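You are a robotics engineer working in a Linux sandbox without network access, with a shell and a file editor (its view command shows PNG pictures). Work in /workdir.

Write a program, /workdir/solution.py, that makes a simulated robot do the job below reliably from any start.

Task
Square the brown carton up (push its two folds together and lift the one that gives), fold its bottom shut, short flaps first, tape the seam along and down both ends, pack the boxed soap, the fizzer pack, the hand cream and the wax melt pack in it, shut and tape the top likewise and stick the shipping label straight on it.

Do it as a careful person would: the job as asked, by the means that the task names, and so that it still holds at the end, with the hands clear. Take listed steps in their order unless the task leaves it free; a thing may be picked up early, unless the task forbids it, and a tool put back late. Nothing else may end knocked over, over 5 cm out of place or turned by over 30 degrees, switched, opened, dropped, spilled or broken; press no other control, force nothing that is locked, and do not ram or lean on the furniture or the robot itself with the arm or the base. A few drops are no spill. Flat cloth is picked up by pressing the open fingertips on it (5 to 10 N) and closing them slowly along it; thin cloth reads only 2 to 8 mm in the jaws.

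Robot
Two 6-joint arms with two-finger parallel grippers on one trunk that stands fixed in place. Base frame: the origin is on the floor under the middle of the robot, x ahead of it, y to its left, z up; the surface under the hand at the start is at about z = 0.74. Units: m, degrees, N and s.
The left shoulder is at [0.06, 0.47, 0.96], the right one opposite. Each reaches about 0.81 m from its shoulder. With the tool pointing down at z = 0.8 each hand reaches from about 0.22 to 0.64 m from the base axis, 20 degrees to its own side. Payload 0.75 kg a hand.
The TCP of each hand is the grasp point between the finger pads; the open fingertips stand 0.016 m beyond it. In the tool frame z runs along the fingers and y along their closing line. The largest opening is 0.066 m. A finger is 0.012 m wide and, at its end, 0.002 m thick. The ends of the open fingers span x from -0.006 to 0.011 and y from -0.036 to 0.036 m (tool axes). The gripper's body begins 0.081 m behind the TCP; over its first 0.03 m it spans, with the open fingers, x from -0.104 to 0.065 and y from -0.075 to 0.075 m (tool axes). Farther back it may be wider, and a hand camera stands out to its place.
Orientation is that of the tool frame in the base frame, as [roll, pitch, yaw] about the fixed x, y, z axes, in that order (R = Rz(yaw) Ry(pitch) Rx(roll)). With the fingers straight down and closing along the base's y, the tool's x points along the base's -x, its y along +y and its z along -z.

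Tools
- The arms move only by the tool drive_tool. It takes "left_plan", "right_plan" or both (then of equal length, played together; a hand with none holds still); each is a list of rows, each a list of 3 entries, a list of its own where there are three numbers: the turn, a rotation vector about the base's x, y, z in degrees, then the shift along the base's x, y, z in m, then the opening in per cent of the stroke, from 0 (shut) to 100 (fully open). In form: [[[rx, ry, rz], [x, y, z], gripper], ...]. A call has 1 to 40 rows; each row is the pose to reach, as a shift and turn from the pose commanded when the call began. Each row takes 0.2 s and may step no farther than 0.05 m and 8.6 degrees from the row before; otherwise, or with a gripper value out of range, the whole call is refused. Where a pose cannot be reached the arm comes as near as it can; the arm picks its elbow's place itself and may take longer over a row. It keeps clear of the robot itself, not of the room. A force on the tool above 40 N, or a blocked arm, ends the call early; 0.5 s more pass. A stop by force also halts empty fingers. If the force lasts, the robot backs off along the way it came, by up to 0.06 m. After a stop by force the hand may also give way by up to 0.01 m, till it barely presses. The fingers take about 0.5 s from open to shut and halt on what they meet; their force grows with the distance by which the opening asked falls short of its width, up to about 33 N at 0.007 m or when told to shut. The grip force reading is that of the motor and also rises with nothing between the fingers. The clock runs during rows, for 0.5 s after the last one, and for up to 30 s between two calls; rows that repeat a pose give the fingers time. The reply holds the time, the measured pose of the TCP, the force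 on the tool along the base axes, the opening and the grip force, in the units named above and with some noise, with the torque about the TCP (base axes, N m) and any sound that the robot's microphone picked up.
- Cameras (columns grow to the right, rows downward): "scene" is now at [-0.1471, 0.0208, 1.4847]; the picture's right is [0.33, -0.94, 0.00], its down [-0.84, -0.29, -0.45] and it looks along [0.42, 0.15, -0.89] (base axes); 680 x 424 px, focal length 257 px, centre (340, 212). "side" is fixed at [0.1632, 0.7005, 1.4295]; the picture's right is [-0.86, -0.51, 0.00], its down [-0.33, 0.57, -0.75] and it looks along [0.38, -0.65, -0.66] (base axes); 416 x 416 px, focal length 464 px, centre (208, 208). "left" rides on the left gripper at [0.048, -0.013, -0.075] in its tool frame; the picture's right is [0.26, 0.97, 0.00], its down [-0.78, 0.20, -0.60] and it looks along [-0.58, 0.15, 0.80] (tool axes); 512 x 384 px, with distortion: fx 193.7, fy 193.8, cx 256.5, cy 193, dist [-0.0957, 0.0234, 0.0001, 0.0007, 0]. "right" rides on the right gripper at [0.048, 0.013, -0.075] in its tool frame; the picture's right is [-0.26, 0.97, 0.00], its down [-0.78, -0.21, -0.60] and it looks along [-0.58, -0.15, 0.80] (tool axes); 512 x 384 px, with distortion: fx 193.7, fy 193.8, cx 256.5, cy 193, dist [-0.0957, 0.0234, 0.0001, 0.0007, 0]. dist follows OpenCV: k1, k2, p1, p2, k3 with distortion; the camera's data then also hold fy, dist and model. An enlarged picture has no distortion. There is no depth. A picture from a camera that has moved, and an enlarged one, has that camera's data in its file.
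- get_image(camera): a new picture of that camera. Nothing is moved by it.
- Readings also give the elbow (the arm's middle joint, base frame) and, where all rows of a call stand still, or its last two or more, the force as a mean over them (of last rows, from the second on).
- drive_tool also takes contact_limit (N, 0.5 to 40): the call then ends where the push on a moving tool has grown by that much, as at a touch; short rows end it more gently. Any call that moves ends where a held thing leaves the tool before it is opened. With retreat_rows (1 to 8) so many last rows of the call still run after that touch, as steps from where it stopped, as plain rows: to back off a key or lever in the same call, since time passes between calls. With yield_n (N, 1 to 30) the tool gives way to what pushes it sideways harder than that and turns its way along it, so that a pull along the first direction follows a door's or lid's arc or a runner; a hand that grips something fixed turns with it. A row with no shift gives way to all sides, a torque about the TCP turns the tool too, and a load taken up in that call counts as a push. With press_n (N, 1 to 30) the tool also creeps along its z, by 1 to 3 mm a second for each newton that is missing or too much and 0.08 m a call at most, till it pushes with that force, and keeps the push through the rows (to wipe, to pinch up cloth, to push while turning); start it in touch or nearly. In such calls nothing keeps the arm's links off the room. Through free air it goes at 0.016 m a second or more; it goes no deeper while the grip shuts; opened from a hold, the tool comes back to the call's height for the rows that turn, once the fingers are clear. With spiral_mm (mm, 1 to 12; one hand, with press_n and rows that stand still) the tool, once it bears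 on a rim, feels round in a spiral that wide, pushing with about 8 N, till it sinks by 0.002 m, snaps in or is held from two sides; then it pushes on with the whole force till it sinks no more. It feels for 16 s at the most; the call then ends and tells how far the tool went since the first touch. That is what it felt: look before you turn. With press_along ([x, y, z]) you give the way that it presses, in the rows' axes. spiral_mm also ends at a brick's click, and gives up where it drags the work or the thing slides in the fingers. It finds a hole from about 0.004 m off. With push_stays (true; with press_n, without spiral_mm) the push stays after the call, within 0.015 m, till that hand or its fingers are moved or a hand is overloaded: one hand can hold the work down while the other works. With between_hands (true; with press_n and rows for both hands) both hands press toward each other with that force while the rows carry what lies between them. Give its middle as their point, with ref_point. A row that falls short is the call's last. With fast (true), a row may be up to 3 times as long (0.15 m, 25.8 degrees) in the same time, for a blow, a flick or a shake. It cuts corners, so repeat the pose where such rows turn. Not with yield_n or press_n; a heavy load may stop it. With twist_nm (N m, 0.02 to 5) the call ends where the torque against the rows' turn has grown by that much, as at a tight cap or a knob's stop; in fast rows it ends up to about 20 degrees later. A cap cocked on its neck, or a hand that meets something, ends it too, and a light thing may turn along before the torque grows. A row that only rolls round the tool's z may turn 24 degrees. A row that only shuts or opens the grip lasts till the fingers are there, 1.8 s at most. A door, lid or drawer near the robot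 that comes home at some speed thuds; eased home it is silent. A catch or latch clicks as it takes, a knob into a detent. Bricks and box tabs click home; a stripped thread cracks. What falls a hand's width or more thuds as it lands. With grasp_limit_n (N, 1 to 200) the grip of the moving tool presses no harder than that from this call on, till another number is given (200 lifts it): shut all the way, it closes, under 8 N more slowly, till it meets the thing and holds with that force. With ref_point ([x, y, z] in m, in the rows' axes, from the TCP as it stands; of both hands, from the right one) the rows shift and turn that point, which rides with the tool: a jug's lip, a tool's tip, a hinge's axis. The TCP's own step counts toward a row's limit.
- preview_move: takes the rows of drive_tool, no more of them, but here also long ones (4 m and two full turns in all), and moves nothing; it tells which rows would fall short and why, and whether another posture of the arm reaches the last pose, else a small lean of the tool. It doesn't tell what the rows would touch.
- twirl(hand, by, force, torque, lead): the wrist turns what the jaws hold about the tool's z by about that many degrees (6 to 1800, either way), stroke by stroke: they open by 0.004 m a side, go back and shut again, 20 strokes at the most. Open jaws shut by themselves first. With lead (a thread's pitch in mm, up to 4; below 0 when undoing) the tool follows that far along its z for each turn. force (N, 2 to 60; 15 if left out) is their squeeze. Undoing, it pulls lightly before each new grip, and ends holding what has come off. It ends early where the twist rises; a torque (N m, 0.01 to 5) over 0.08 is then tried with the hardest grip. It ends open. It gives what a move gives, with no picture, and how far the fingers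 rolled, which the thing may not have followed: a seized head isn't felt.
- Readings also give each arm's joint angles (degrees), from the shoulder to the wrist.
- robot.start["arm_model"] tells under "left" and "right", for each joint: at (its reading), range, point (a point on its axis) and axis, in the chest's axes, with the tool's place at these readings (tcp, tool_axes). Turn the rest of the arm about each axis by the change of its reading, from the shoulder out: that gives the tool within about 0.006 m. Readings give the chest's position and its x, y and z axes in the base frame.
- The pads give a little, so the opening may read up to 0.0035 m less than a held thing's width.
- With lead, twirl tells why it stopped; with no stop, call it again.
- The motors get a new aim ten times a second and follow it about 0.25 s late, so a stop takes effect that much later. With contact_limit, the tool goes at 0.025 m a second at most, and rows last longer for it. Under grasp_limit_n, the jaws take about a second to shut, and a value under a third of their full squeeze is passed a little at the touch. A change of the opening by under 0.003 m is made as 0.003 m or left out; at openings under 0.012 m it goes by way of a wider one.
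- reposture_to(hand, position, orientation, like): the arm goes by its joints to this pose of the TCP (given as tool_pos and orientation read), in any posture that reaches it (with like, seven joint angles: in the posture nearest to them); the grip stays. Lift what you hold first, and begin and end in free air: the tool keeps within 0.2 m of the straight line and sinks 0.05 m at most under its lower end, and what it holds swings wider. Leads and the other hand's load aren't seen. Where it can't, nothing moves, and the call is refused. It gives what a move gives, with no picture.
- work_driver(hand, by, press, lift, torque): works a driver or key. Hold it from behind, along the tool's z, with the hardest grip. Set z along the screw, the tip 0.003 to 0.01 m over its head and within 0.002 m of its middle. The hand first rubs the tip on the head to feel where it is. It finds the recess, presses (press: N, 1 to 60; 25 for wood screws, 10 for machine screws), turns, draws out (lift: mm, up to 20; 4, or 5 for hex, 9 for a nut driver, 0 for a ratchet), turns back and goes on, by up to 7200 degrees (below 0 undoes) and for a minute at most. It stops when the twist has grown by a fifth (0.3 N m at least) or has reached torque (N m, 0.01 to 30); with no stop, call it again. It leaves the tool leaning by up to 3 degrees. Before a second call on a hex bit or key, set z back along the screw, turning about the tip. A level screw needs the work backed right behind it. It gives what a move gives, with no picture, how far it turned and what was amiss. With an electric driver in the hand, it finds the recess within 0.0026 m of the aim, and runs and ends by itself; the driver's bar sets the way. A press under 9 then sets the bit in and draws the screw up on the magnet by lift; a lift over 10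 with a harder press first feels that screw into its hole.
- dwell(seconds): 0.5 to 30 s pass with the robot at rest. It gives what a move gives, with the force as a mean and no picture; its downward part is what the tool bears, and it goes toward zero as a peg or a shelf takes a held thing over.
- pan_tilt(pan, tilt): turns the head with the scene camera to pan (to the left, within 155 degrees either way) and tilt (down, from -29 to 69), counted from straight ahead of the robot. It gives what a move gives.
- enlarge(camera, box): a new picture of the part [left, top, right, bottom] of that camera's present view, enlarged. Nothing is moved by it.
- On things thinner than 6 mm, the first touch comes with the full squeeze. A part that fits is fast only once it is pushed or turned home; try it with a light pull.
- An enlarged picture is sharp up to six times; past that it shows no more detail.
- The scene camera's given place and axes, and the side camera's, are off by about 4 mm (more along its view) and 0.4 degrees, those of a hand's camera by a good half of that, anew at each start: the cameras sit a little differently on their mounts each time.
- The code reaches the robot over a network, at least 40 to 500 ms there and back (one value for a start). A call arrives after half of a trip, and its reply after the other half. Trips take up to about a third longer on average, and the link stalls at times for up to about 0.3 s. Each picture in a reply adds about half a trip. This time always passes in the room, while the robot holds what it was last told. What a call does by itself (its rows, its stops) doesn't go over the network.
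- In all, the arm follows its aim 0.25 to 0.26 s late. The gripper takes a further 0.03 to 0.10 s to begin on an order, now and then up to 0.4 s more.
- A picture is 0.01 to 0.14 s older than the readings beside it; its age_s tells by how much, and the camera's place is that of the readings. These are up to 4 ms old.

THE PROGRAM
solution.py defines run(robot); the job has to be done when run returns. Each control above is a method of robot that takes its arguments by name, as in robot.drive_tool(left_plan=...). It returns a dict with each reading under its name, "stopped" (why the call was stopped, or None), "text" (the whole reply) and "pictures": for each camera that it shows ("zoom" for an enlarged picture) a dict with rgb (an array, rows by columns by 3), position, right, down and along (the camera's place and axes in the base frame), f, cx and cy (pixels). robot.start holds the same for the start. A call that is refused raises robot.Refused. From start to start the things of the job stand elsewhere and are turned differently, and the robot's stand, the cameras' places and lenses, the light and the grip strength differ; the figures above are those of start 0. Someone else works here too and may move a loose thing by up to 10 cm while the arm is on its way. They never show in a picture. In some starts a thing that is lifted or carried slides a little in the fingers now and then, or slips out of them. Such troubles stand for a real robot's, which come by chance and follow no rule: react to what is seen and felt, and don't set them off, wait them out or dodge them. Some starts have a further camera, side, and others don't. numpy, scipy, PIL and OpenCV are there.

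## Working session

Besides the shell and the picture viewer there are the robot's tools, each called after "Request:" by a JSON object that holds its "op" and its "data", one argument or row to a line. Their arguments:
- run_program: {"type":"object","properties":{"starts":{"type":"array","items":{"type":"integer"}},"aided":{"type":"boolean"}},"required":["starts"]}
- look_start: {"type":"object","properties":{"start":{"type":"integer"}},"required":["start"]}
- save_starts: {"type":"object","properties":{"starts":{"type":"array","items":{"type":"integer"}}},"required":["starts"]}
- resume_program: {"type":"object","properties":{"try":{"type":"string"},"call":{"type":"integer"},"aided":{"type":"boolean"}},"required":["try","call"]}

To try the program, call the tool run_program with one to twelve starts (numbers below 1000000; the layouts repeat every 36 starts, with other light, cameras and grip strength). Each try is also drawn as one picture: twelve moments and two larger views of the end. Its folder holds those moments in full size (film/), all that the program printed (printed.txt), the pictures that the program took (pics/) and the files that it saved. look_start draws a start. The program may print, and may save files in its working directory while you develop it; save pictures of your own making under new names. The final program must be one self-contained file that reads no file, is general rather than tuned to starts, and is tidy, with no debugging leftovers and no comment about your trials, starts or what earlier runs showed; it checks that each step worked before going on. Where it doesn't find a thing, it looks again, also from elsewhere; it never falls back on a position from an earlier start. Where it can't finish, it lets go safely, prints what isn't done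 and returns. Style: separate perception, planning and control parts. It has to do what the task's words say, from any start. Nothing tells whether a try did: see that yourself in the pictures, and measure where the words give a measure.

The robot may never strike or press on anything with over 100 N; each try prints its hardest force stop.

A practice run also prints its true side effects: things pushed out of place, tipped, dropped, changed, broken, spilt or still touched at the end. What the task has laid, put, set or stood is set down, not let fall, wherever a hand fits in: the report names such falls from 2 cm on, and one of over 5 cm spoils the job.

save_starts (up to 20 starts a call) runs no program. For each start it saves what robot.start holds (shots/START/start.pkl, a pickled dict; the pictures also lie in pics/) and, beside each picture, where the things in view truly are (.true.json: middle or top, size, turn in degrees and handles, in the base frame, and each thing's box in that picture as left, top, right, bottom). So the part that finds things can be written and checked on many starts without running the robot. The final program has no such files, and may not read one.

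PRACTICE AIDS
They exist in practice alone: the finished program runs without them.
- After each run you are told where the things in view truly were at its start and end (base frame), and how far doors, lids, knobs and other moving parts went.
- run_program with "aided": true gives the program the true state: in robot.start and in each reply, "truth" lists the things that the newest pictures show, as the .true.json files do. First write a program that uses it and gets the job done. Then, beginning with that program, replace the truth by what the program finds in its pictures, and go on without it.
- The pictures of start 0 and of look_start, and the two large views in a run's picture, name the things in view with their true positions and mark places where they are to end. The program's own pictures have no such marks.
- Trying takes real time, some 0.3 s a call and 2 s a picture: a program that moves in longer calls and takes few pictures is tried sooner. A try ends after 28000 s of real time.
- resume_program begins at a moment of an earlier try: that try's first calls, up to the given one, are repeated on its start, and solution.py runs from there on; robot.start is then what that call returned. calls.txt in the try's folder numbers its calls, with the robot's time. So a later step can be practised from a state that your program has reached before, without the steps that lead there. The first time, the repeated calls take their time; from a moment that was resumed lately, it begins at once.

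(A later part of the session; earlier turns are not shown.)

Request:
{"op": "run_program", "data": {
  "starts": [59,60,64,65,33,68,66],
  "aided": true
}}

```text
start 59: the program ran to its end; ended at 1543 s after 540 calls; force stops 0; side effects: none; picture: runs/109_start59/film.png
truly, at the start (base frame, m): brown carton middle [0.388, 0.166, 0.742], turned -56.0 degrees; boxed soap middle [0.716, 0.219, 0.763], turned 99.0 degrees; brown carton inside top [0.351, 0.141, 0.819], turned -56.0 degrees; fizzer pack middle [0.699, 0.322, 0.767], turned 99.0 degrees; hand cream middle [0.634, 0.208, 0.764], turned 99.0 degrees; wax melt pack middle [0.62, 0.312, 0.761], turned 99.0 degrees; shipping label middle [0.463, -0.188, 0.815], turned -92.0 degrees; brown carton back bottom flap middle [0.399, -0.008, 0.751], turned to 0.0 degrees (shut 90.0, open 0.0); brown carton front bottom flap middle [0.314, 0.116, 0.742], turned to 0.0 degrees (shut 90.0, open 0.0); brown carton left bottom flap middle [0.298, 0.147, 0.749], turned to 0.0 degrees (shut 90.0, open 0.0); brown carton left wall middle [0.368, 0.195, 0.749], turned to 2.0 degrees (shut 90.0, open 0.0); brown carton back wall middle [0.472, 0.042, 0.751], turned to 178.0 degrees (shut 90.0, open 0.0); brown carton left top flap middle [0.438, 0.243, 0.749], turned to 0.0 degrees (shut 90.0, open 0.0); brown carton front top flap middle [0.461, 0.216, 0.742], turned to 0.0 degrees (shut 90.0, open 0.0); label feeder middle [0.489, -0.189, 0.777], turned -92.0 degrees; brown carton back top flap middle [0.545, 0.092, 0.751], turned to 0.1 degrees (shut 90.0, open 0.0)
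truly, at the end (base frame, m): brown carton middle [0.386, -0.007, 0.792], turned -133.0 degrees; boxed soap middle [0.323, -0.006, 0.762], turned 48.0 degrees; brown carton inside top [0.33, 0.046, 0.748], turned -133.0 degrees; fizzer pack middle [0.294, 0.069, 0.765], turned -137.0 degrees; hand cream middle [0.391, 0.058, 0.763], turned -131.0 degrees; wax melt pack middle [0.355, 0.114, 0.76], turned 44.0 degrees; shipping label middle [0.344, 0.004, 0.845], turned -43.0 degrees; pink rosette middle [0.538, 0.574, 0.786], turned -90.0 degrees; hat box price card middle [0.612, 0.57, 0.783], turned -90.0 degrees; greeting card pick middle [0.678, 0.572, 0.805], turned -90.0 degrees; green foam riser middle [0.618, 0.677, 0.777], turned -90.0 degrees
truly, parts that move: brown carton back bottom flap turns from 90 (shut) to 0 (open) degrees: 0 at the start, -5.7 to 90.4 on the way, 90 at the end; brown carton front bottom flap turns from 90 (shut) to 0 (open) degrees: 0 at the start, 0 to 90.4 on the way, 90 at the end; brown carton left bottom flap turns from 90 (shut) to 0 (open) degrees: 0 at the start, 0 to 149.8 on the way, 89.7 at the end; brown carton left wall turns from 90 (shut) to 0 (open) degrees: 2 at the start, 2 to 135 on the way, 91.5 at the end; brown carton back wall turns from 90 (shut) to 0 (open) degrees: 178 at the start, 45 to 178 on the way, 88.5 at the end; brown carton left top flap turns from 90 (shut) to 0 (open) degrees: 0 at the start, -0.6 to 141.5 on the way, 90 at the end; brown carton front top flap turns from 90 (shut) to 0 (open) degrees: 0 at the start, -112.9 to 90.3 on the way, 90.3 at the end; brown carton back top flap turns from 90 (shut) to 0 (open) degrees: 0.1 at the start, -97.5 to 90.3 on the way, 90.2 at the end
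done 540

start 60: the program ran to its end; ended at 1559 s after 596 calls; force stops 0; side effects: none; picture: runs/109_start60/film.png
truly, at the start (base frame, m): brown carton middle [0.411, 0.024, 0.742], turned -88.0 degrees; boxed soap middle [0.581, 0.192, 0.763], turned 31.0 degrees; brown carton inside top [0.366, 0.023, 0.818], turned -88.0 degrees; fizzer pack middle [0.67, 0.245, 0.767], turned 31.0 degrees; hand cream middle [0.541, 0.264, 0.764], turned 31.0 degrees; wax melt pack middle [0.632, 0.316, 0.761], turned 31.0 degrees; shipping label middle [0.374, -0.327, 0.815], turned -97.0 degrees; pink rosette middle [0.588, 0.424, 0.786], turned -90.0 degrees; brown carton back bottom flap middle [0.326, -0.128, 0.751], turned to 0.0 degrees (shut 90.0, open 0.0); hat box price card middle [0.662, 0.42, 0.783], turned -90.0 degrees; order board middle [0.605, 0.253, 0.744], turned 31.0 degrees; brown carton front bottom flap middle [0.322, 0.022, 0.742], turned to 0.0 degrees (shut 90.0, open 0.0); brown carton back wall middle [0.415, -0.126, 0.751], turned to 178.0 degrees (shut 90.0, open 0.0); brown carton left bottom flap middle [0.325, 0.057, 0.748], turned to 0.0 degrees (shut 90.0, open 0.0); greeting card pick middle [0.728, 0.422, 0.805], turned -90.0 degrees; brown carton left wall middle [0.41, 0.059, 0.748], turned to 2.0 degrees (shut 90.0, open 0.0)
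truly, at the end (base frame, m): brown carton middle [0.427, -0.043, 0.792], turned -127.0 degrees; boxed soap middle [0.364, -0.052, 0.762], turned -126.0 degrees; brown carton inside top [0.365, 0.003, 0.748], turned -127.0 degrees; fizzer pack middle [0.331, 0.018, 0.765], turned -126.0 degrees; hand cream middle [0.433, 0.017, 0.763], turned 67.0 degrees; wax melt pack middle [0.383, 0.073, 0.76], turned 55.0 degrees; shipping label middle [0.394, -0.017, 0.845], turned -37.0 degrees; label feeder middle [0.4, -0.33, 0.777], turned -97.0 degrees; pink rosette middle [0.588, 0.424, 0.786], turned -90.0 degrees
truly, parts that move: brown carton back bottom flap turns from 90 (shut) to 0 (open) degrees: 0 at the start, -7.3 to 90.3 on the way, 90 at the end; brown carton front bottom flap turns from 90 (shut) to 0 (open) degrees: 0 at the start, -0.4 to 90.3 on the way, 90 at the end; brown carton back wall turns from 90 (shut) to 0 (open) degrees: 178 at the start, 45 to 178 on the way, 88.4 at the end; brown carton left bottom flap turns from 90 (shut) to 0 (open) degrees: 0 at the start, 0 to 148.4 on the way, 89.7 at the end; brown carton left wall turns from 90 (shut) to 0 (open) degrees: 2 at the start, 2 to 135 on the way, 91.6 at the end; brown carton left top flap turns from 90 (shut) to 0 (open) degrees: 0 at the start, 0 to 141.3 on the way, 90 at the end; brown carton front top flap turns from 90 (shut) to 0 (open) degrees: 0 at the start, -108.8 to 90.3 on the way, 90.3 at the end; brown carton back top flap turns from 90 (shut) to 0 (open) degrees: 0 at the start, -107.6 to 90.3 on the way, 90.2 at the end
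Trying to tape the bottom: a move ended early: stopped in row 7 (right hand): the held thing left the tool; the commanded pose is now the measured one.
done 596

start 64: the program ran to its end; ended at 1430 s after 565 calls; force stops 1, the hardest at 40 N; side effects: none; picture: runs/109_start64/film.png
truly, at the start (base frame, m): brown carton middle [0.254, 0.03, 0.742], turned -88.0 degrees; boxed soap middle [0.58, 0.215, 0.763], turned -169.0 degrees; brown carton inside top [0.209, 0.029, 0.818], turned -88.0 degrees; fizzer pack middle [0.478, 0.195, 0.767], turned -169.0 degrees; hand cream middle [0.594, 0.134, 0.764], turned -169.0 degrees; wax melt pack middle [0.49, 0.116, 0.761], turned -169.0 degrees; shipping label middle [0.353, -0.314, 0.815], turned -82.0 degrees; greeting card pick middle [0.578, 0.422, 0.805], turned -90.0 degrees; pink rosette middle [0.438, 0.424, 0.786], turned -90.0 degrees; hat box price card middle [0.512, 0.42, 0.783], turned -90.0 degrees; red soap rose middle [0.649, 0.417, 0.789], turned -90.0 degrees; pink soap rose middle [0.651, 0.485, 0.789], turned -90.0 degrees; green foam riser middle [0.518, 0.527, 0.777], turned -90.0 degrees; trimmings board middle [0.548, 0.485, 0.759], turned -90.0 degrees; brown carton back wall middle [0.259, -0.12, 0.751], turned to 178.0 degrees (shut 90.0, open 0.0); brown carton back top flap middle [0.348, -0.117, 0.751], turned to 0.0 degrees (shut 90.0, open 0.0)
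truly, at the end (base frame, m): brown carton middle [0.385, -0.052, 0.792], turned -132.0 degrees; boxed soap middle [0.325, -0.059, 0.762], turned 50.0 degrees; brown carton inside top [0.328, -0.001, 0.748], turned -132.0 degrees; fizzer pack middle [0.288, 0.019, 0.765], turned 46.0 degrees; hand cream middle [0.604, 0.129, 0.766], turned 153.0 degrees; wax melt pack middle [0.358, 0.07, 0.76], turned 49.0 degrees; shipping label middle [0.353, -0.314, 0.815], turned -82.0 degrees; pink rosette middle [0.438, 0.424, 0.786], turned -90.0 degrees; green foam riser middle [0.518, 0.527, 0.777], turned -90.0 degrees; greeting card pick middle [0.578, 0.422, 0.805], turned -90.0 degrees; hat box price card middle [0.512, 0.42, 0.783], turned -90.0 degrees; pink hat box middle [0.536, 0.73, 0.781], turned -90.0 degrees; pink soap rose middle [0.651, 0.552, 0.789], turned -90.0 degrees; trimmings board middle [0.548, 0.485, 0.759], turned -90.0 degrees; pink soap rose middle [0.651, 0.485, 0.789], turned -90.0 degrees; pink soap rose middle [0.45, 0.908, 0.789], turned -90.0 degrees
truly, parts that move: brown carton back wall turns from 90 (shut) to 0 (open) degrees: 178 at the start, 45 to 178 on the way, 87.6 at the end; brown carton back top flap turns from 90 (shut) to 0 (open) degrees: 0 at the start, -97.2 to 2.4 on the way, -55.7 at the end; brown carton left top flap turns from 90 (shut) to 0 (open) degrees: 0 at the start, -0.7 to 0 on the way, -0.7 at the end; brown carton front top flap turns from 90 (shut) to 0 (open) degrees: 0 at the start, -105 to 2.8 on the way, -59.8 at the end; brown carton left wall turns from 90 (shut) to 0 (open) degrees: 2 at the start, 2 to 135 on the way, 92.4 at the end; brown carton back bottom flap turns from 90 (shut) to 0 (open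) degrees: 0 at the start, -6.5 to 90.3 on the way, 90.1 at the end; brown carton left bottom flap turns from 90 (shut) to 0 (open) degrees: 0 at the start, 0 to 149.2 on the way, 89.8 at the end; brown carton right wall turns from 90 (shut) to 0 (open) degrees: 2 at the start, 2 to 135 on the way, 92.4 at the end
Trying to square the carton up: the fold did not give.
Trying to tape the bottom: a move ended early: stopped in row 5 (left hand): the force on the tool passed its limit at 40 N (the readings are from after the stop); the commanded pose is now the measured one.
Trying to tape the bottom: a move ended early: stopped in row 5 (left hand): the arm was blocked; the commanded pose is now the measured one.
Trying to pack the four things: a move ended early: stopped in row 7 (left hand): the held thing left the tool; the commanded pose is now the measured one.
Trying to pack the four things: the left hand cannot reach [0.58  0.142 0.822].
Trying to pack the four things: the left hand cannot reach [0.58  0.142 0.822].
Trying to pack the four things: the left hand cannot reach [0.58  0.142 0.822].
Trying to pack the four things: the left hand cannot reach [0.58  0.142 0.822].
FAILED 8 pack the four things call 565

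start 65: the program ran to its end; ended at 1533 s after 513 calls; force stops 0; side effects: none; picture: runs/109_start65/film.png
truly, at the start (base frame, m): brown carton middle [0.403, 0.11, 0.742], turned -88.0 degrees; boxed soap middle [0.619, 0.183, 0.763], turned 35.0 degrees; brown carton inside top [0.359, 0.109, 0.818], turned -88.0 degrees; fizzer pack middle [0.705, 0.242, 0.767], turned 35.0 degrees; hand cream middle [0.574, 0.251, 0.764], turned 35.0 degrees; wax melt pack middle [0.662, 0.309, 0.761], turned 35.0 degrees; shipping label middle [0.352, -0.271, 0.815], turned -80.0 degrees; brown carton back bottom flap middle [0.319, -0.042, 0.751], turned to 0.0 degrees (shut 90.0, open 0.0); brown carton back wall middle [0.408, -0.039, 0.751], turned to 178.0 degrees (shut 90.0, open 0.0); brown carton back top flap middle [0.497, -0.037, 0.751], turned to 0.0 degrees (shut 90.0, open 0.0); brown carton front bottom flap middle [0.315, 0.108, 0.742], turned to 0.0 degrees (shut 90.0, open 0.0); label feeder middle [0.377, -0.267, 0.777], turned -80.0 degrees; brown carton left bottom flap middle [0.317, 0.143, 0.748], turned to 0.0 degrees (shut 90.0, open 0.0); brown carton left wall middle [0.402, 0.145, 0.748], turned to 2.0 degrees (shut 90.0, open 0.0); pink rosette middle [0.538, 0.474, 0.786], turned -90.0 degrees; brown carton front top flap middle [0.492, 0.113, 0.742], turned to 0.0 degrees (shut 90.0, open 0.0)
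truly, at the end (base frame, m): brown carton middle [0.407, -0.036, 0.792], turned -134.0 degrees; boxed soap middle [0.339, -0.033, 0.762], turned -133.0 degrees; brown carton inside top [0.351, 0.018, 0.748], turned -134.0 degrees; fizzer pack middle [0.316, 0.042, 0.765], turned -132.0 degrees; hand cream middle [0.418, 0.027, 0.763], turned 53.0 degrees; wax melt pack middle [0.376, 0.089, 0.76], turned 49.0 degrees; shipping label middle [0.389, 0.001, 0.845], turned -44.0 degrees; pink rosette middle [0.538, 0.474, 0.786], turned -90.0 degrees; hat box price card middle [0.612, 0.47, 0.783], turned -90.0 degrees; green foam riser middle [0.618, 0.577, 0.777], turned -90.0 degrees; greeting card pick middle [0.678, 0.472, 0.805], turned -90.0 degrees
truly, parts that move: brown carton back bottom flap turns from 90 (shut) to 0 (open) degrees: 0 at the start, -6.9 to 90.3 on the way, 90 at the end; brown carton back wall turns from 90 (shut) to 0 (open) degrees: 178 at the start, 45 to 178 on the way, 88.4 at the end; brown carton back top flap turns from 90 (shut) to 0 (open) degrees: 0 at the start, -97.4 to 90.3 on the way, 90.2 at the end; brown carton front bottom flap turns from 90 (shut) to 0 (open) degrees: 0 at the start, 0 to 90.3 on the way, 90 at the end; brown carton left bottom flap turns from 90 (shut) to 0 (open) degrees: 0 at the start, 0 to 144.1 on the way, 89.7 at the end; brown carton left wall turns from 90 (shut) to 0 (open) degrees: 2 at the start, 2 to 135 on the way, 91.6 at the end; brown carton front top flap turns from 90 (shut) to 0 (open) degrees: 0 at the start, -105 to 90.3 on the way, 90.3 at the end; brown carton left top flap turns from 90 (shut) to 0 (open) degrees: 0 at the start, -1.7 to 141.2 on the way, 90 at the end
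done 513

start 33: the program ran to its end; ended at 2347 s after 777 calls; force stops 0; side effects: none; picture: runs/109_start33/film.png
truly, at the start (base frame, m): brown carton middle [0.345, 0.172, 0.742], turned -82.0 degrees; boxed soap middle [0.413, 0.35, 0.763], turned 11.0 degrees; brown carton inside top [0.3, 0.166, 0.818], turned -82.0 degrees; fizzer pack middle [0.516, 0.369, 0.767], turned 11.0 degrees; hand cream middle [0.4, 0.431, 0.764], turned 11.0 degrees; wax melt pack middle [0.504, 0.449, 0.761], turned 11.0 degrees; shipping label middle [0.358, -0.175, 0.815], turned -90.0 degrees; brown carton back bottom flap middle [0.278, 0.011, 0.751], turned to 0.0 degrees (shut 90.0, open 0.0); brown carton back wall middle [0.366, 0.024, 0.751], turned to 178.0 degrees (shut 90.0, open 0.0); brown carton front bottom flap middle [0.257, 0.16, 0.742], turned to 0.0 degrees (shut 90.0, open 0.0); brown carton left bottom flap middle [0.255, 0.195, 0.748], turned to 0.0 degrees (shut 90.0, open 0.0); brown carton left wall middle [0.34, 0.207, 0.748], turned to 2.0 degrees (shut 90.0, open 0.0); brown carton back top flap middle [0.454, 0.036, 0.751], turned to 0.0 degrees (shut 90.0, open 0.0); order board middle [0.457, 0.399, 0.744], turned 11.0 degrees; brown carton front top flap middle [0.432, 0.185, 0.742], turned to 0.0 degrees (shut 90.0, open 0.0); brown carton left top flap middle [0.424, 0.219, 0.748], turned to 0.0 degrees (shut 90.0, open 0.0)
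truly, at the end (base frame, m): brown carton middle [0.376, 0.022, 0.792], turned -131.0 degrees; boxed soap middle [0.305, 0.016, 0.762], turned 50.0 degrees; brown carton inside top [0.319, 0.073, 0.748], turned -131.0 degrees; fizzer pack middle [0.284, 0.094, 0.765], turned -129.0 degrees; hand cream middle [0.384, 0.085, 0.763], turned -119.0 degrees; wax melt pack middle [0.335, 0.149, 0.76], turned 52.0 degrees; shipping label middle [0.358, -0.176, 0.815], turned -90.0 degrees; pink rosette middle [0.488, 0.574, 0.786], turned -90.0 degrees; hat box price card middle [0.562, 0.57, 0.783], turned -90.0 degrees; greeting card pick middle [0.628, 0.572, 0.805], turned -90.0 degrees; green foam riser middle [0.568, 0.677, 0.777], turned -90.0 degrees; order board middle [0.458, 0.402, 0.744], turned 10.0 degrees
truly, parts that move: brown carton back bottom flap turns from 90 (shut) to 0 (open) degrees: 0 at the start, -6.1 to 90.3 on the way, 90 at the end; brown carton back wall turns from 90 (shut) to 0 (open) degrees: 178 at the start, 45 to 178 on the way, 88.3 at the end; brown carton front bottom flap turns from 90 (shut) to 0 (open) degrees: 0 at the start, 0 to 90.3 on the way, 90 at the end; brown carton left bottom flap turns from 90 (shut) to 0 (open) degrees: 0 at the start, -1.6 to 146 on the way, 89.7 at the end; brown carton left wall turns from 90 (shut) to 0 (open) degrees: 2 at the start, 2 to 135 on the way, 91.6 at the end; brown carton back top flap turns from 90 (shut) to 0 (open) degrees: 0 at the start, -97.6 to 90.3 on the way, 90.3 at the end; brown carton front top flap turns from 90 (shut) to 0 (open) degrees: 0 at the start, -107.5 to 90.3 on the way, 90.3 at the end; brown carton left top flap turns from 90 (shut) to 0 (open) degrees: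 0 at the start, 0 to 141.3 on the way, 90 at the end
Trying to square the carton up: the fold did not give.
Trying to square the carton up: the fold did not give.
Trying to tape the top: the tape does not cover the seam and both ends.
Trying to tape the top: the tape does not cover the seam and both ends.
Trying to tape the top: the tape does not cover the seam and both ends.
Trying to tape the top: the tape does not cover the seam and both ends.
FAILED 10 tape the top call 777

start 68: the program ran to its end; ended at 1039 s after 401 calls; force stops 0; side effects: fizzer pack was let fall 4 cm into its place; picture: runs/109_start68/film.png
truly, at the start (base frame, m): brown carton middle [0.406, 0.06, 0.742], turned -90.0 degrees; boxed soap middle [0.565, 0.233, 0.763], turned -19.0 degrees; brown carton inside top [0.362, 0.06, 0.818], turned -90.0 degrees; fizzer pack middle [0.663, 0.199, 0.767], turned -19.0 degrees; hand cream middle [0.594, 0.31, 0.764], turned -19.0 degrees; wax melt pack middle [0.693, 0.274, 0.761], turned -19.0 degrees; shipping label middle [0.345, -0.272, 0.815], turned -88.0 degrees; pink rosette middle [0.538, 0.474, 0.786], turned -90.0 degrees; brown carton back bottom flap middle [0.317, -0.09, 0.751], turned to 0.0 degrees (shut 90.0, open 0.0); brown carton left wall middle [0.406, 0.095, 0.748], turned to 2.0 degrees (shut 90.0, open 0.0); brown carton left top flap middle [0.491, 0.095, 0.748], turned to 0.0 degrees (shut 90.0, open 0.0); brown carton left bottom flap middle [0.322, 0.095, 0.748], turned to 0.0 degrees (shut 90.0, open 0.0); order board middle [0.627, 0.254, 0.744], turned -19.0 degrees; brown carton back wall middle [0.406, -0.09, 0.751], turned to 178.0 degrees (shut 90.0, open 0.0); hat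 box price card middle [0.612, 0.47, 0.783], turned -90.0 degrees; brown carton front bottom flap middle [0.318, 0.06, 0.742], turned to 0.0 degrees (shut 90.0, open 0.0)
truly, at the end (base frame, m): brown carton middle [0.41, -0.009, 0.792], turned -131.0 degrees; boxed soap middle [0.346, -0.011, 0.762], turned -131.0 degrees; brown carton inside top [0.352, 0.042, 0.748], turned -131.0 degrees; fizzer pack middle [0.663, 0.22, 0.769], turned -9.0 degrees; hand cream middle [0.412, 0.052, 0.763], turned 48.0 degrees; wax melt pack middle [0.693, 0.273, 0.761], turned -19.0 degrees; shipping label middle [0.345, -0.272, 0.815], turned -88.0 degrees; pink rosette middle [0.538, 0.474, 0.786], turned -90.0 degrees; hat box price card middle [0.612, 0.47, 0.783], turned -90.0 degrees; green foam riser middle [0.618, 0.577, 0.777], turned -90.0 degrees; greeting card pick middle [0.678, 0.472, 0.805], turned -90.0 degrees
truly, parts that move: brown carton back bottom flap turns from 90 (shut) to 0 (open) degrees: 0 at the start, -6.4 to 90.4 on the way, 90.2 at the end; brown carton left wall turns from 90 (shut) to 0 (open) degrees: 2 at the start, 2 to 135 on the way, 92.3 at the end; brown carton left top flap turns from 90 (shut) to 0 (open) degrees: 0 at the start, 0 to 0 on the way, 0 at the end; brown carton left bottom flap turns from 90 (shut) to 0 (open) degrees: 0 at the start, 0 to 148.1 on the way, 89.9 at the end; brown carton back wall turns from 90 (shut) to 0 (open) degrees: 178 at the start, 45 to 178 on the way, 87.7 at the end; brown carton front bottom flap turns from 90 (shut) to 0 (open) degrees: 0 at the start, -0.7 to 90.4 on the way, 90.2 at the end; brown carton front top flap turns from 90 (shut) to 0 (open) degrees: 0 at the start, -107.1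 to 4 on the way, -61.2 at the end; brown carton back top flap turns from 90 (shut) to 0 (open) degrees: 0 at the start, -97.4 to 1.9 on the way, -55.6 at the end
Trying to pack the four things: a move ended early: stopped in row 1 (left hand): the held thing left the tool; the commanded pose is now the measured one.
Trying to pack the four things: the left hand cannot reach [0.637 0.229 0.828].
Trying to pack the four things: the left hand cannot reach [0.637 0.229 0.828].
Trying to pack the four things: the left hand cannot reach [0.637 0.229 0.828].
Trying to pack the four things: the left hand cannot reach [0.637 0.229 0.828].
FAILED 8 pack the four things call 401

start 66: the program ran to its end; ended at 1541 s after 523 calls; force stops 0; side effects: wax melt pack was let fall 3 cm into its place; picture: runs/109_start66/film.png
truly, at the start (base frame, m): brown carton middle [0.434, 0.06, 0.742], turned -104.0 degrees; boxed soap middle [0.693, 0.18, 0.763], turned 105.0 degrees; brown carton inside top [0.391, 0.07, 0.818], turned -104.0 degrees; fizzer pack middle [0.667, 0.28, 0.767], turned 105.0 degrees; hand cream middle [0.613, 0.161, 0.764], turned 105.0 degrees; wax melt pack middle [0.588, 0.263, 0.761], turned 105.0 degrees; shipping label middle [0.379, -0.319, 0.815], turned -99.0 degrees; brown carton back bottom flap middle [0.311, -0.064, 0.751], turned to 0.0 degrees (shut 90.0, open 0.0); brown carton back wall middle [0.397, -0.086, 0.751], turned to 178.0 degrees (shut 90.0, open 0.0); brown carton back top flap middle [0.483, -0.108, 0.751], turned to 0.0 degrees (shut 90.0, open 0.0); brown carton front bottom flap middle [0.348, 0.081, 0.742], turned to 0.0 degrees (shut 90.0, open 0.0); pink rosette middle [0.538, 0.424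, 0.786], turned -90.0 degrees; brown carton left bottom flap middle [0.36, 0.114, 0.748], turned to 0.0 degrees (shut 90.0, open 0.0); brown carton left wall middle [0.443, 0.094, 0.748], turned to 2.0 degrees (shut 90.0, open 0.0); brown carton front top flap middle [0.52, 0.038, 0.742], turned to 0.0 degrees (shut 90.0, open 0.0); brown carton left top flap middle [0.525, 0.073, 0.748], turned to 0.0 degrees (shut 90.0, open 0.0)
truly, at the end (base frame, m): brown carton middle [0.391, 0.008, 0.792], turned -135.0 degrees; boxed soap middle [0.324, 0.002, 0.762], turned 47.0 degrees; brown carton inside top [0.336, 0.062, 0.748], turned -135.0 degrees; fizzer pack middle [0.299, 0.092, 0.765], turned 45.0 degrees; hand cream middle [0.403, 0.068, 0.763], turned -133.0 degrees; wax melt pack middle [0.367, 0.13, 0.76], turned -134.0 degrees; shipping label middle [0.366, 0.036, 0.845], turned -45.0 degrees; pink rosette middle [0.538, 0.424, 0.786], turned -90.0 degrees; label feeder middle [0.404, -0.323, 0.777], turned -99.0 degrees; green foam riser middle [0.618, 0.527, 0.777], turned -90.0 degrees; hat box price card middle [0.612, 0.42, 0.783], turned -90.0 degrees
truly, parts that move: brown carton back bottom flap turns from 90 (shut) to 0 (open) degrees: 0 at the start, -7.5 to 90.3 on the way, 90 at the end; brown carton back wall turns from 90 (shut) to 0 (open) degrees: 178 at the start, 45 to 178 on the way, 88.5 at the end; brown carton back top flap turns from 90 (shut) to 0 (open) degrees: 0 at the start, -97.3 to 90.3 on the way, 90.3 at the end; brown carton front bottom flap turns from 90 (shut) to 0 (open) degrees: 0 at the start, 0 to 90.3 on the way, 90 at the end; brown carton left bottom flap turns from 90 (shut) to 0 (open) degrees: 0 at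 the start, 0 to 148.3 on the way, 89.7 at the end; brown carton left wall turns from 90 (shut) to 0 (open) degrees: 2 at the start, 2 to 135 on the way, 91.5 at the end; brown carton front top flap turns from 90 (shut) to 0 (open) degrees: 0 at the start, -111.4 to 90.3 on the way, 90.3 at the end; brown carton left top flap turns from 90 (shut) to 0 (open) degrees: 0 at the start, 0 to 141.6 on the way, 90 at the end
done 523
```

```bash
cd /workdir; grep -n -A12 "TROUBLE" runs/109_start68/dev.log | cut -c1-200 | head -60
```

```text
210:[358] TROUBLE Traceback (most recent call last):
211-  File "/workdir/src/job.py", line 501, in place_pack
212-    self.go("left", plan()[0][0])
213-    ~~~~~~~^^^^^^^^^^^^^^^^^^^^^^
214-  File "/workdir/src/worker.py", line 200, in go
215-    self.ensure(self.arms.travel(**{hand: way[:-1] + [(*forward(hand, goal), opening)]}, hold=hold, bend=np.sign(goal[4])))
216-    ~~~~~~~~~~~^^^^^^^^^^^^^^^^^^^^^^^^^^^^^^^^^^^^^^^^^^^^^^^^^^^^^^^^^^^^^^^^^^^^^^^^^^^^^^^^^^^^^^^^^^^^^^^^^^^^^^^^^^^^
217-  File "/workdir/src/worker.py", line 190, in ensure
218-    raise (Slipped if "left the tool" in reason else Failure)("a move ended early: " + reason)
219-geometry.Slipped: a move ended early: stopped in row 1 (left hand): the held thing left the tool; the commanded pose is now the measured one
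220-
221-[370]   transit left 2 19
222-[373]   fit [0.5] None
--
226:[374] TROUBLE Traceback (most recent call last):
227-  File "/workdir/src/planning.py", line 302, in margins
228-    yield 0.001 * (posture_for("left", drawn_up(grasp, 0.04))[4] - STRAIGHT_WRIST - 3)
229-                   ~~~~~~~~~~~^^^^^^^^^^^^^^^^^^^^^^^^^^^^^^^
230-  File "/workdir/src/planning.py", line 71, in posture_for
231-    return nearest_posture(hand, *reachable(hand, *waypoint[:2]), np.array([0, 0, 0, 0, 900.0 * bend, 0]))
232-  File "/workdir/src/geometry.py", line 153, in nearest_posture
233-    raise Failure(f"the {hand} hand cannot reach {np.round(p, 3)}")
234-geometry.Failure: the left hand cannot reach [0.637 0.229 0.828]
235-
236:[381] TROUBLE Traceback (most recent call last):
237-  File "/workdir/src/planning.py", line 302, in margins
238-    yield 0.001 * (posture_for("left", drawn_up(grasp, 0.04))[4] - STRAIGHT_WRIST - 3)
239-                   ~~~~~~~~~~~^^^^^^^^^^^^^^^^^^^^^^^^^^^^^^^
240-  File "/workdir/src/planning.py", line 71, in posture_for
241-    return nearest_posture(hand, *reachable(hand, *waypoint[:2]), np.array([0, 0, 0, 0, 900.0 * bend, 0]))
242-  File "/workdir/src/geometry.py", line 153, in nearest_posture
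243-    raise Failure(f"the {hand} hand cannot reach {np.round(p, 3)}")
244-geometry.Failure: the left hand cannot reach [0.637 0.229 0.828]
245-
246:[388] TROUBLE Traceback (most recent call last):
247-  File "/workdir/src/planning.py", line 302, in margins
248-    yield 0.001 * (posture_for("left", drawn_up(grasp, 0.04))[4] - STRAIGHT_WRIST - 3)
249-                   ~~~~~~~~~~~^^^^^^^^^^^^^^^^^^^^^^^^^^^^^^^
250-  File "/workdir/src/planning.py", line 71, in posture_for
251-    return nearest_posture(hand, *reachable(hand, *waypoint[:2]), np.array([0, 0, 0, 0, 900.0 * bend, 0]))
252-  File "/workdir/src/geometry.py", line 153, in nearest_posture
253-    raise Failure(f"the {hand} hand cannot reach {np.round(p, 3)}")
254-geometry.Failure: the left hand cannot reach [0.637 0.229 0.828]
255-
256:[395] TROUBLE Traceback (most recent call last):
257-  File "/workdir/src/planning.py", line 302, in margins
258-    yield 0.001 * (posture_for("left", drawn_up(grasp, 0.04))[4] - STRAIGHT_WRIST - 3)
259-                   ~~~~~~~~~~~^^^^^^^^^^^^^^^^^^^^^^^^^^^^^^^
260-  File "/workdir/src/planning.py", line 71, in posture_for
261-    return nearest_posture(hand, *reachable(hand, *waypoint[:2]), np.array([0, 0, 0, 0, 900.0 * bend, 0]))
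262-  File "/workdir/src/geometry.py", line 153, in nearest_posture
263-    raise Failure(f"the {hand} hand cannot reach {np.round(p, 3)}")
264-geometry.Failure: the left hand cannot reach [0.637 0.229 0.828]
265-
266-[401] FAILED
267-[401] SAVED failed
```

```bash
cd /workdir && grep -n "tape \[\|^\[[0-9]*\] ==\|TROUBLE" runs/109_start33/dev.log | cut -c1-120; for s in 59 60 64 65 66 68; do echo $s $(grep "tape \[" runs/109_start$s/dev.log); done
```

```text
1:[0] == 0 look round
19:[54] == 1 square the carton up
35:[97] TROUBLE Traceback (most recent call last):
70:[159] TROUBLE Traceback (most recent call last):
110:[228] == 2 stand it bottom up
126:[244] == 3 fold the bottom shut
139:[266] == 4 tape the bottom
193:[335] tape [1. 1. 1.]
195:[335] == 5 lay the carton down
209:[353] == 6 stand it upright
225:[371] == 7 spread the top flaps
232:[383] == 8 pack the four things
320:[509] == 9 fold the top shut
332:[534] == 10 tape the top
375:[584] tape [0.036 1.    1.   ]
376:[584] TROUBLE Traceback (most recent call last):
388:[594] tape [0.036 1.    1.   ]
431:[646] tape [0.036 1.    1.   ]
432:[646] TROUBLE Traceback (most recent call last):
444:[656] tape [0.036 1.    1.   ]
486:[707] tape [0. 1. 1.]
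487:[707] TROUBLE Traceback (most recent call last):
499:[717] tape [0. 1. 1.]
542:[771] tape [0.036 1.    1.   ]
543:[771] TROUBLE Traceback (most recent call last):
59 [245] tape [1. 1. 1.] [490] tape [1. 1. 1.]
60 [288] tape [1. 1. 1.] [545] tape [1. 1. 1.]
64 [379] tape [1. 1. 1.]
65 [210] tape [1. 1. 1.] [467] tape [1. 1. 1.]
66 [215] tape [1. 1. 1.] [479] tape [1. 1. 1.]
68 [245] tape [0.964 1. 1. ]
```

```bash
cd /workdir; sed -n 255,345p src/planning.py; cat dev/p | head -80
```

```text
    nearest = max(0.335, bench.edge + 0.07)
    options = spots(nearest + 0.015 * np.arange(5), np.arange(-0.09, 0.13, 0.015), (SEAM_YAW,), np.array([nearest, 0.06]), SEAM_YAW)
    return choose((standing_carton(spot, yaw, 90 * shut) for spot, yaw in options), margins)


def plan_lying(bench):
    """Where the carton, standing with its taped bottom up, is laid down."""
    standing, blocks = bench.things["carton"], bench.solids("carton")[:-1]

    def margins(lying):
        poses = [tipped(standing, lying, carried, angle, 0) for carried, angle in ((1, 90), (1, 60), (1, 0), (0.5, 0))]
        for pose in poses:
            yield rows_margin([squeezing(pose), squeezing(pose, 0.02)], blocks, WRIST_BEND)
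        yield margin("right", [rolling(lying, standing, 0)], blocks)
        yield min(carton_clearance(pose, blocks) for pose in poses)

    nearest = max(0.335, bench.edge + 0.07)
    options = spots(nearest + 0.015 * np.arange(6), np.arange(-0.06, 0.2, 0.015), (90, 80, 70, 100), np.array([nearest, 0.09]), 90)
    return choose((lying_carton(spot, yaw, 90, [[0] * 4, [90] * 4]) for spot, yaw in options), margins)


def plan_long_fold(carton, angle, blocks):
    """How far along from their middle the long flaps, which stand at an angle, are pushed."""
    def margins(along):
        yield rows_margin(round_long_flaps(carton.shifted(along * carton.axes[:, 0], 0), angle), blocks)

    return choose((0, 0.015, 0.03, 0.045), margins, 0.022)[0]


def plan_view(hand, point, facing, blocks):
    """A pose from which a hand's camera sees a point, best of all from the side of a direction."""
    options = [touch(point - distance * axes[:, 2], axes, 100) for swing in (0, 30, -30, 60, -60) for tilt in (45, 30, 60)
               for distance in (0.14, 0.2) for spin in (0, 180) for axes in [tilted(rot_z(swing) @ -facing, tilt) @ rot_z(spin)]]
    return choose(options, lambda option: [margin(hand, [option], blocks)], 0.025)


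def plan_pack_grasp(item, blocks):
    """A waypoint from which the left hand takes a pack, and the pack's pose in the shut hand."""
    size = 2 * item.parts[0].half
    sides = [k for k in range(3) if size[k] < 0.055 and abs(item.axes[2, k]) < 0.5]
    options = sorted(itertools.product(sides, (1, -1), (25, 12, 35), (0, 8, -8, 15, -15), (0, 10, -10, 20, -20)),
                     key=lambda o: abs(o[2] - 25) + 2 * abs(o[3]) + 1.2 * abs(o[4]))

    def margins(option):
        grasp = pack_grasp(item, *option)
        yield margin("left", [grasp, drawn_up(grasp, 0.04)], blocks)
        yield 0.001 * (posture_for("left", drawn_up(grasp, 0.04))[4] - STRAIGHT_WRIST - 3)
        yield margin("left", [grasp, drawn_up(grasp, 0.008)], item.blocks()) + 0.0005

    option, room = choose(options, margins, 0.005)
    return (pack_grasp(item, *option), in_hand(item, *pack_grasp(item, *option[:3])[:2])), room


def plan_pack_drag(item, blocks):
    """A place, nearer to the left shoulder, from which a pack can be taken."""
    options = [nearer("left", item, distance, swing) for distance in (0.04, 0.06, 0.08, 0.11, 0.14) for swing in (0, 25, -25)]

    def margins(goal):
        yield min(clearance(skin_of(between(item, goal, part).blocks()) + 0.01 * Z, blocks) for part in (0.3, 0.6, 1))
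        yield plan_pack_grasp(goal, blocks)[1]

    return choose(options, margins, 0.005)


def packing_walls(carton):
    """The walls and upper flaps of the open carton as thick blocks; the flaps, which give, are set back."""
    return [Block(block.centre - (0.015 + back) * block.axes[:, 1], 2 * block.half + 0.03 * Y, block.axes)
            for first, back in ((0, 0), (2, 0.005)) for block in carton.blocks()[first::3]]


def plan_pack_place(name, held, carton, packed):
    """The waypoints that bring a held pack down to its place in the carton, beside the packed blocks, and its pose there."""
    walls, skin = packing_walls(carton), held.blocks()[0].skin(0.01)

    def margins(option):
        way = option[0]
        yield min(clearance(p + skin @ R.T, walls + packed) for p, R, _, _ in way[2:])
        for waypoint in way[::-1]:
            yield margin("left", [waypoint], walls + [block.grown(-0.004) for block in packed])

    stances = sorted(itertools.product((0, -0.005, 0.005), (0, 0.005, 0.01, -0.005), (16, 13, 19, 10, 7), (0, -5, 5, -10, 10, 15)),
                     key=lambda o: 1500 * abs(o[0]) + 500 * abs(o[1]) + 0.5 * abs(o[2] - 14) + 0.7 * abs(o[3]))
    return choose((packing(name, held, carton, stance) for stance in stances), margins, 0.006)


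def plan_label_place(held, carton, blocks):
    """A goal for the label on the carton's top, beside which the hand that holds it has room."""
    def margins(goal):
        yield margin("right", [label_laying(goal, held, 0.009), label_laying(goal, held, 0.013, 20, LABEL_SLIP)], blocks)
        yield margin("left", [label_pressing(goal, along, 0, 8) for along in (0.042, -0.038)], [])
#!/bin/bash
# run stdin as python with dev helpers
rm -f /tmp/a.png
( echo "import sys; sys.path[:0]=['/workdir/dev']; from v import *; from ed import sub,between as betw,stub,note"; cat ) | python -
```

```bash
cd /workdir; wc -l src/*.py; ls runs/109_start33 | head -50; tail -40 runs/109_start33/dev.log | cut -c1-220
```

```text
   222 src/control.py
   184 src/finding.py
   216 src/fitting.py
   154 src/geometry.py
   628 src/job.py
   395 src/planning.py
   350 src/routes.py
   244 src/things.py
   207 src/vision.py
   306 src/worker.py
  2906 total
calls.txt
dev.log
failed.pkl
film
film.png
pics
printed.txt
s1.pkl
s10.pkl
s2.pkl
s3.pkl
s4.pkl
s5.pkl
s6.pkl
s7.pkl
s8.pkl
s9.pkl
sg
solution.py
trace.log
[739] roller [-145.   -2.  -46.] F [ 0.  -1.9 -1.5]
[743]   fit [0.74 0.57 0.42] (0.189,-0.087,0.898 y117.9)
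[743]  hold gun 4
[743] tcp in gun [-86.889 -26.5     0.391] swivel 55.27658611812261
[744] drive_tool ['heard: rip']
[744] roller [-101.   -3.   -8.] F [-0.9 -4.7 -5.5]
[745] roller [-94.  -6.   8.] F [-1.3 -1.5 -6.3]
[746] roller [-86.  -8.  12.] F [-1.   0.6 -6.5]
[747] drive_tool ['heard: snap, rip, rip']
[747] roller [-87.   4.  10.] F [ 0.7 -5.8  7.5]
[748] drive_tool ['heard: rip']
[748] roller [-69.   4.  10.] F [-0.1 -5.4  8.8]
[750] drive_tool ['heard: rip, rip']
[751] drive_tool ['heard: rip, rip, rip']
[752] drive_tool ['heard: rip']
[752] roller [83.  7. -0.] F [-4.6 -0.6 -1.8]
[753]   fit [0.38 0.38] (0.322,0.067,0.793 y48.6) sh90 fl[90, 90, 90, 90]
[753]  seek carton (0.322,0.067,0.793 y48.6) sh90 fl[90, 90, 90, 90] | true [0.376, 0.022, 0.792] y-131.0 t90 batf=90 frbf=90 frtf=90 letf=90 lew=92 ritf=90 riw=92
[756] drive_tool ['heard: rip, rip']
[756] roller [134.  -0.   9.] F [-6.3  0.  -3.5]
[757] drive_tool ['heard: rip']
[757] roller [115.  -4.  -5.] F [ 5.2  5.6 -5.6]
[758] drive_tool ['heard: rip, snap, rip']
[758] roller [114.  -3. -41.] F [ 8.3  7.7 -0.9]
[759] drive_tool ['heard: rip, snap']
[759] roller [113.  -6. -42.] F [ 9.7  7.8 -4.7]
[760] roller [173.  -1.  62.] F [-5.5 -0.2 -5.5]
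[767]   plan look from nearby 54 
[771]   fit [0.38 0.38] (0.322,0.067,0.793 y48.6) sh90 fl[90, 90, 90, 90]
[771] tape [0.036 1.    1.   ]
[771] TROUBLE Traceback (most recent call last):
  File "/workdir/src/job.py", line 43, in carry_out
    step()
    ~~~~^^
  File "/workdir/src/job.py", line 290, in tape_seam
    raise Failure("the tape does not cover the seam and both ends")
geometry.Failure: the tape does not cover the seam and both ends

[777] FAILED
[777] SAVED failed
```

```bash
cd /workdir; sed -n 1,130p src/job.py
```

```text
from worker import *

# ======================================================================
# The job, step by step
# ======================================================================

ATTEMPTS, SLIPS = 4, 8  # failures and slips that a step may have
SHORT_WALLS, LONG_WALLS = (0, 1), (2, 3)
GUN_WEIGHT, GUN_MASS_CENTRE = 5.2, np.array([-0.017, -0.014, -0.003])


class Job(Worker):

    def __init__(self, robot):
        super().__init__(robot)
        self.gun_home, self.attempt = None, 0
        self.turning = None  # the carton before and after the turn that it is being given

    @property
    def carton(self):
        return self.things["carton"]

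    def steps(self):
        return [("look round", self.look_round),
                ("square the carton up", self.square_up),
                ("stand it bottom up", lambda: self.stand_up(shut=False)),
                ("fold the bottom shut", self.fold_flaps),
                ("tape the bottom", self.tape_seam),
                ("lay the carton down", self.lay_down),
                ("stand it upright", lambda: self.stand_up(shut=True)),
                ("spread the top flaps", self.spread_flaps),
                ("pack the four things", self.pack_all),
                ("fold the top shut", self.fold_flaps),
                ("tape the top", self.tape_seam),
                ("put the tape gun back", self.return_gun),
                ("stick the label on", self.stick_label)]

    def carry_out(self, name, step):
        """Try a step a few times; tells whether it worked."""
        self.turning, self.attempt, slips = None, 0, 0
        while self.attempt - slips < ATTEMPTS and slips < SLIPS:
            try:
                step()
                return True
            except Exception as trouble:
                print(f"Trying to {name}: {trouble}.")
                self.robot.say("TROUBLE", __import__("traceback").format_exc(limit=-3))
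                for _ in range(2):
                        self.back_off()
                        break
                if isinstance(trouble, Spoilt):
                    break
                self.attempt, slips = self.attempt + 1, slips + isinstance(trouble, Slipped)
        return False

    def look_round(self):
        self.calibrate()
        self.seek("carton", find_flat_carton, (0.35, 0.05, TABLE), 0.7)
        self.gun_home = self.seek("gun", find_gun, (0.62, -0.08, TABLE), 0.6)
        self.seek("label", find_label, (0.38, -0.25, FEEDER_TOP), 0.45)
        for name in PACKS:
            self.seek(name, lambda sights, others: find_pack(name, sights, others, lambda spot: TABLE + BOARD), (0.53, 0.28, TABLE), 0.75)
        front, side = self.look((0.28, 0.07, TABLE), 0.6), self.look((0.45, 0.5, TABLE), 0.5)
        self.bench = Bench(self.things, find_bench_edge(front), functools.partial(find_bare_depth, side))

    # ---- squaring up

    def square_up(self):
        if self.attempt:
            self.inspect_carton(*(self.carton.changed(shear) for shear in (2, 30, 85)), shears=np.arange(2, 125, 3))
            if 70 < self.carton.shear < 110:
                return
        self.slide_carton()
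        floors = self.feel_table()
        self.open_carton(floors)
        self.overfold(floors)

    def slide_carton(self):
        """Slide the flat carton to where both hands have room at its folds."""
        wary = 0.005 * self.attempt
        goal, room = plan_opening(self.bench, wary)
        checked((goal, room), "square the carton up", -0.02)
        for allowance in (0.004, 0.004, 0.006, 0.008, 0.01):
            if min(opening_margins(self.bench, self.carton, wary)) > min(room, ROOM) - allowance and gap(self.carton, goal) < 0.03:
                return
            spots = plan_sliding(self.carton, goal, self.bench.solids("carton"))
            self.drag("carton", functools.partial(sliding, spots=spots), goal, 4)
        raise Failure("the flat carton does not slide to where there is room")

    def feel_table(self):
        """Set the fingertips beside the folds; tells how much higher than TABLE each hand finds the table."""
        flat = self.approach("carton", lambda carton: beside_folds(carton, FEELING_GAP, dict.fromkeys(HANDS, 0.03)))
        self.move_rows([beside_folds(flat, FEELING_GAP, dict.fromkeys(HANDS, 0.016))], step=0.01)
        self.settle(*HANDS)
        self.move_rows([beside_folds(flat, FEELING_GAP, dict.fromkeys(HANDS, 0.006))], step=0.005)
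        heights, floors = dict.fromkeys(HANDS, 0.003), {}
        while len(floors) < 2:
            if min(heights.values()) < -0.009:
                raise Failure("the fingertips do not find the table")
            self.move_rows([beside_folds(flat, FEELING_GAP, heights, -2 * Z)], step=0.003, hold=2)
            for hand in set(HANDS) - set(floors):
                if self.arms.force(hand)[2] > 7:
                    floors[hand] = heights[hand] - self.lag(hand)[2]
                else:
                    heights[hand] -= 0.0015
        if max(floors.values()) > 0.006:
            raise Failure("a hand meets something above the table")
        self.move_rows([beside_folds(flat, FEELING_GAP, {"left": floors["left"] + 0.0025, "right": floors["right"] + 0.008})], step=0.003)
        self.settle(*HANDS, tolerance=0.0008)
        self.robot.say("floors", floors)
        return floors

    def meet_folds(self, floors):
        """Set the left fingertips down at their fold, and bring the right ones against the very crease of theirs.

        Tells by how much the right hand had to be aimed higher for that.
        """
        flat, lift = self.carton, 0.0
        self.move("left", [left_stop(flat, floors["left"] + 0.003, push=-flat.axes[:, 0])], step=0.005)
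        self.move("left", [left_stop(flat, floors["left"], push=-2 * flat.axes[:, 0] - 6 * Z)], step=0.003, hold=2)
        for _ in range(4):
            self.move("right", [opening(flat, floors, 2, 2, lift)["right"]], step=0.005, hold=2)
            short = self.lag("right")[2] - lift + 0.001
            self.robot.say("short", short)
            if abs(short) < 0.0015:
                break
            lift += short
            self.move("right", [right_fold(flat, 2, floors["right"] + 0.0028 + lift, FEELING_GAP)], step=0.005)
        return lift
```

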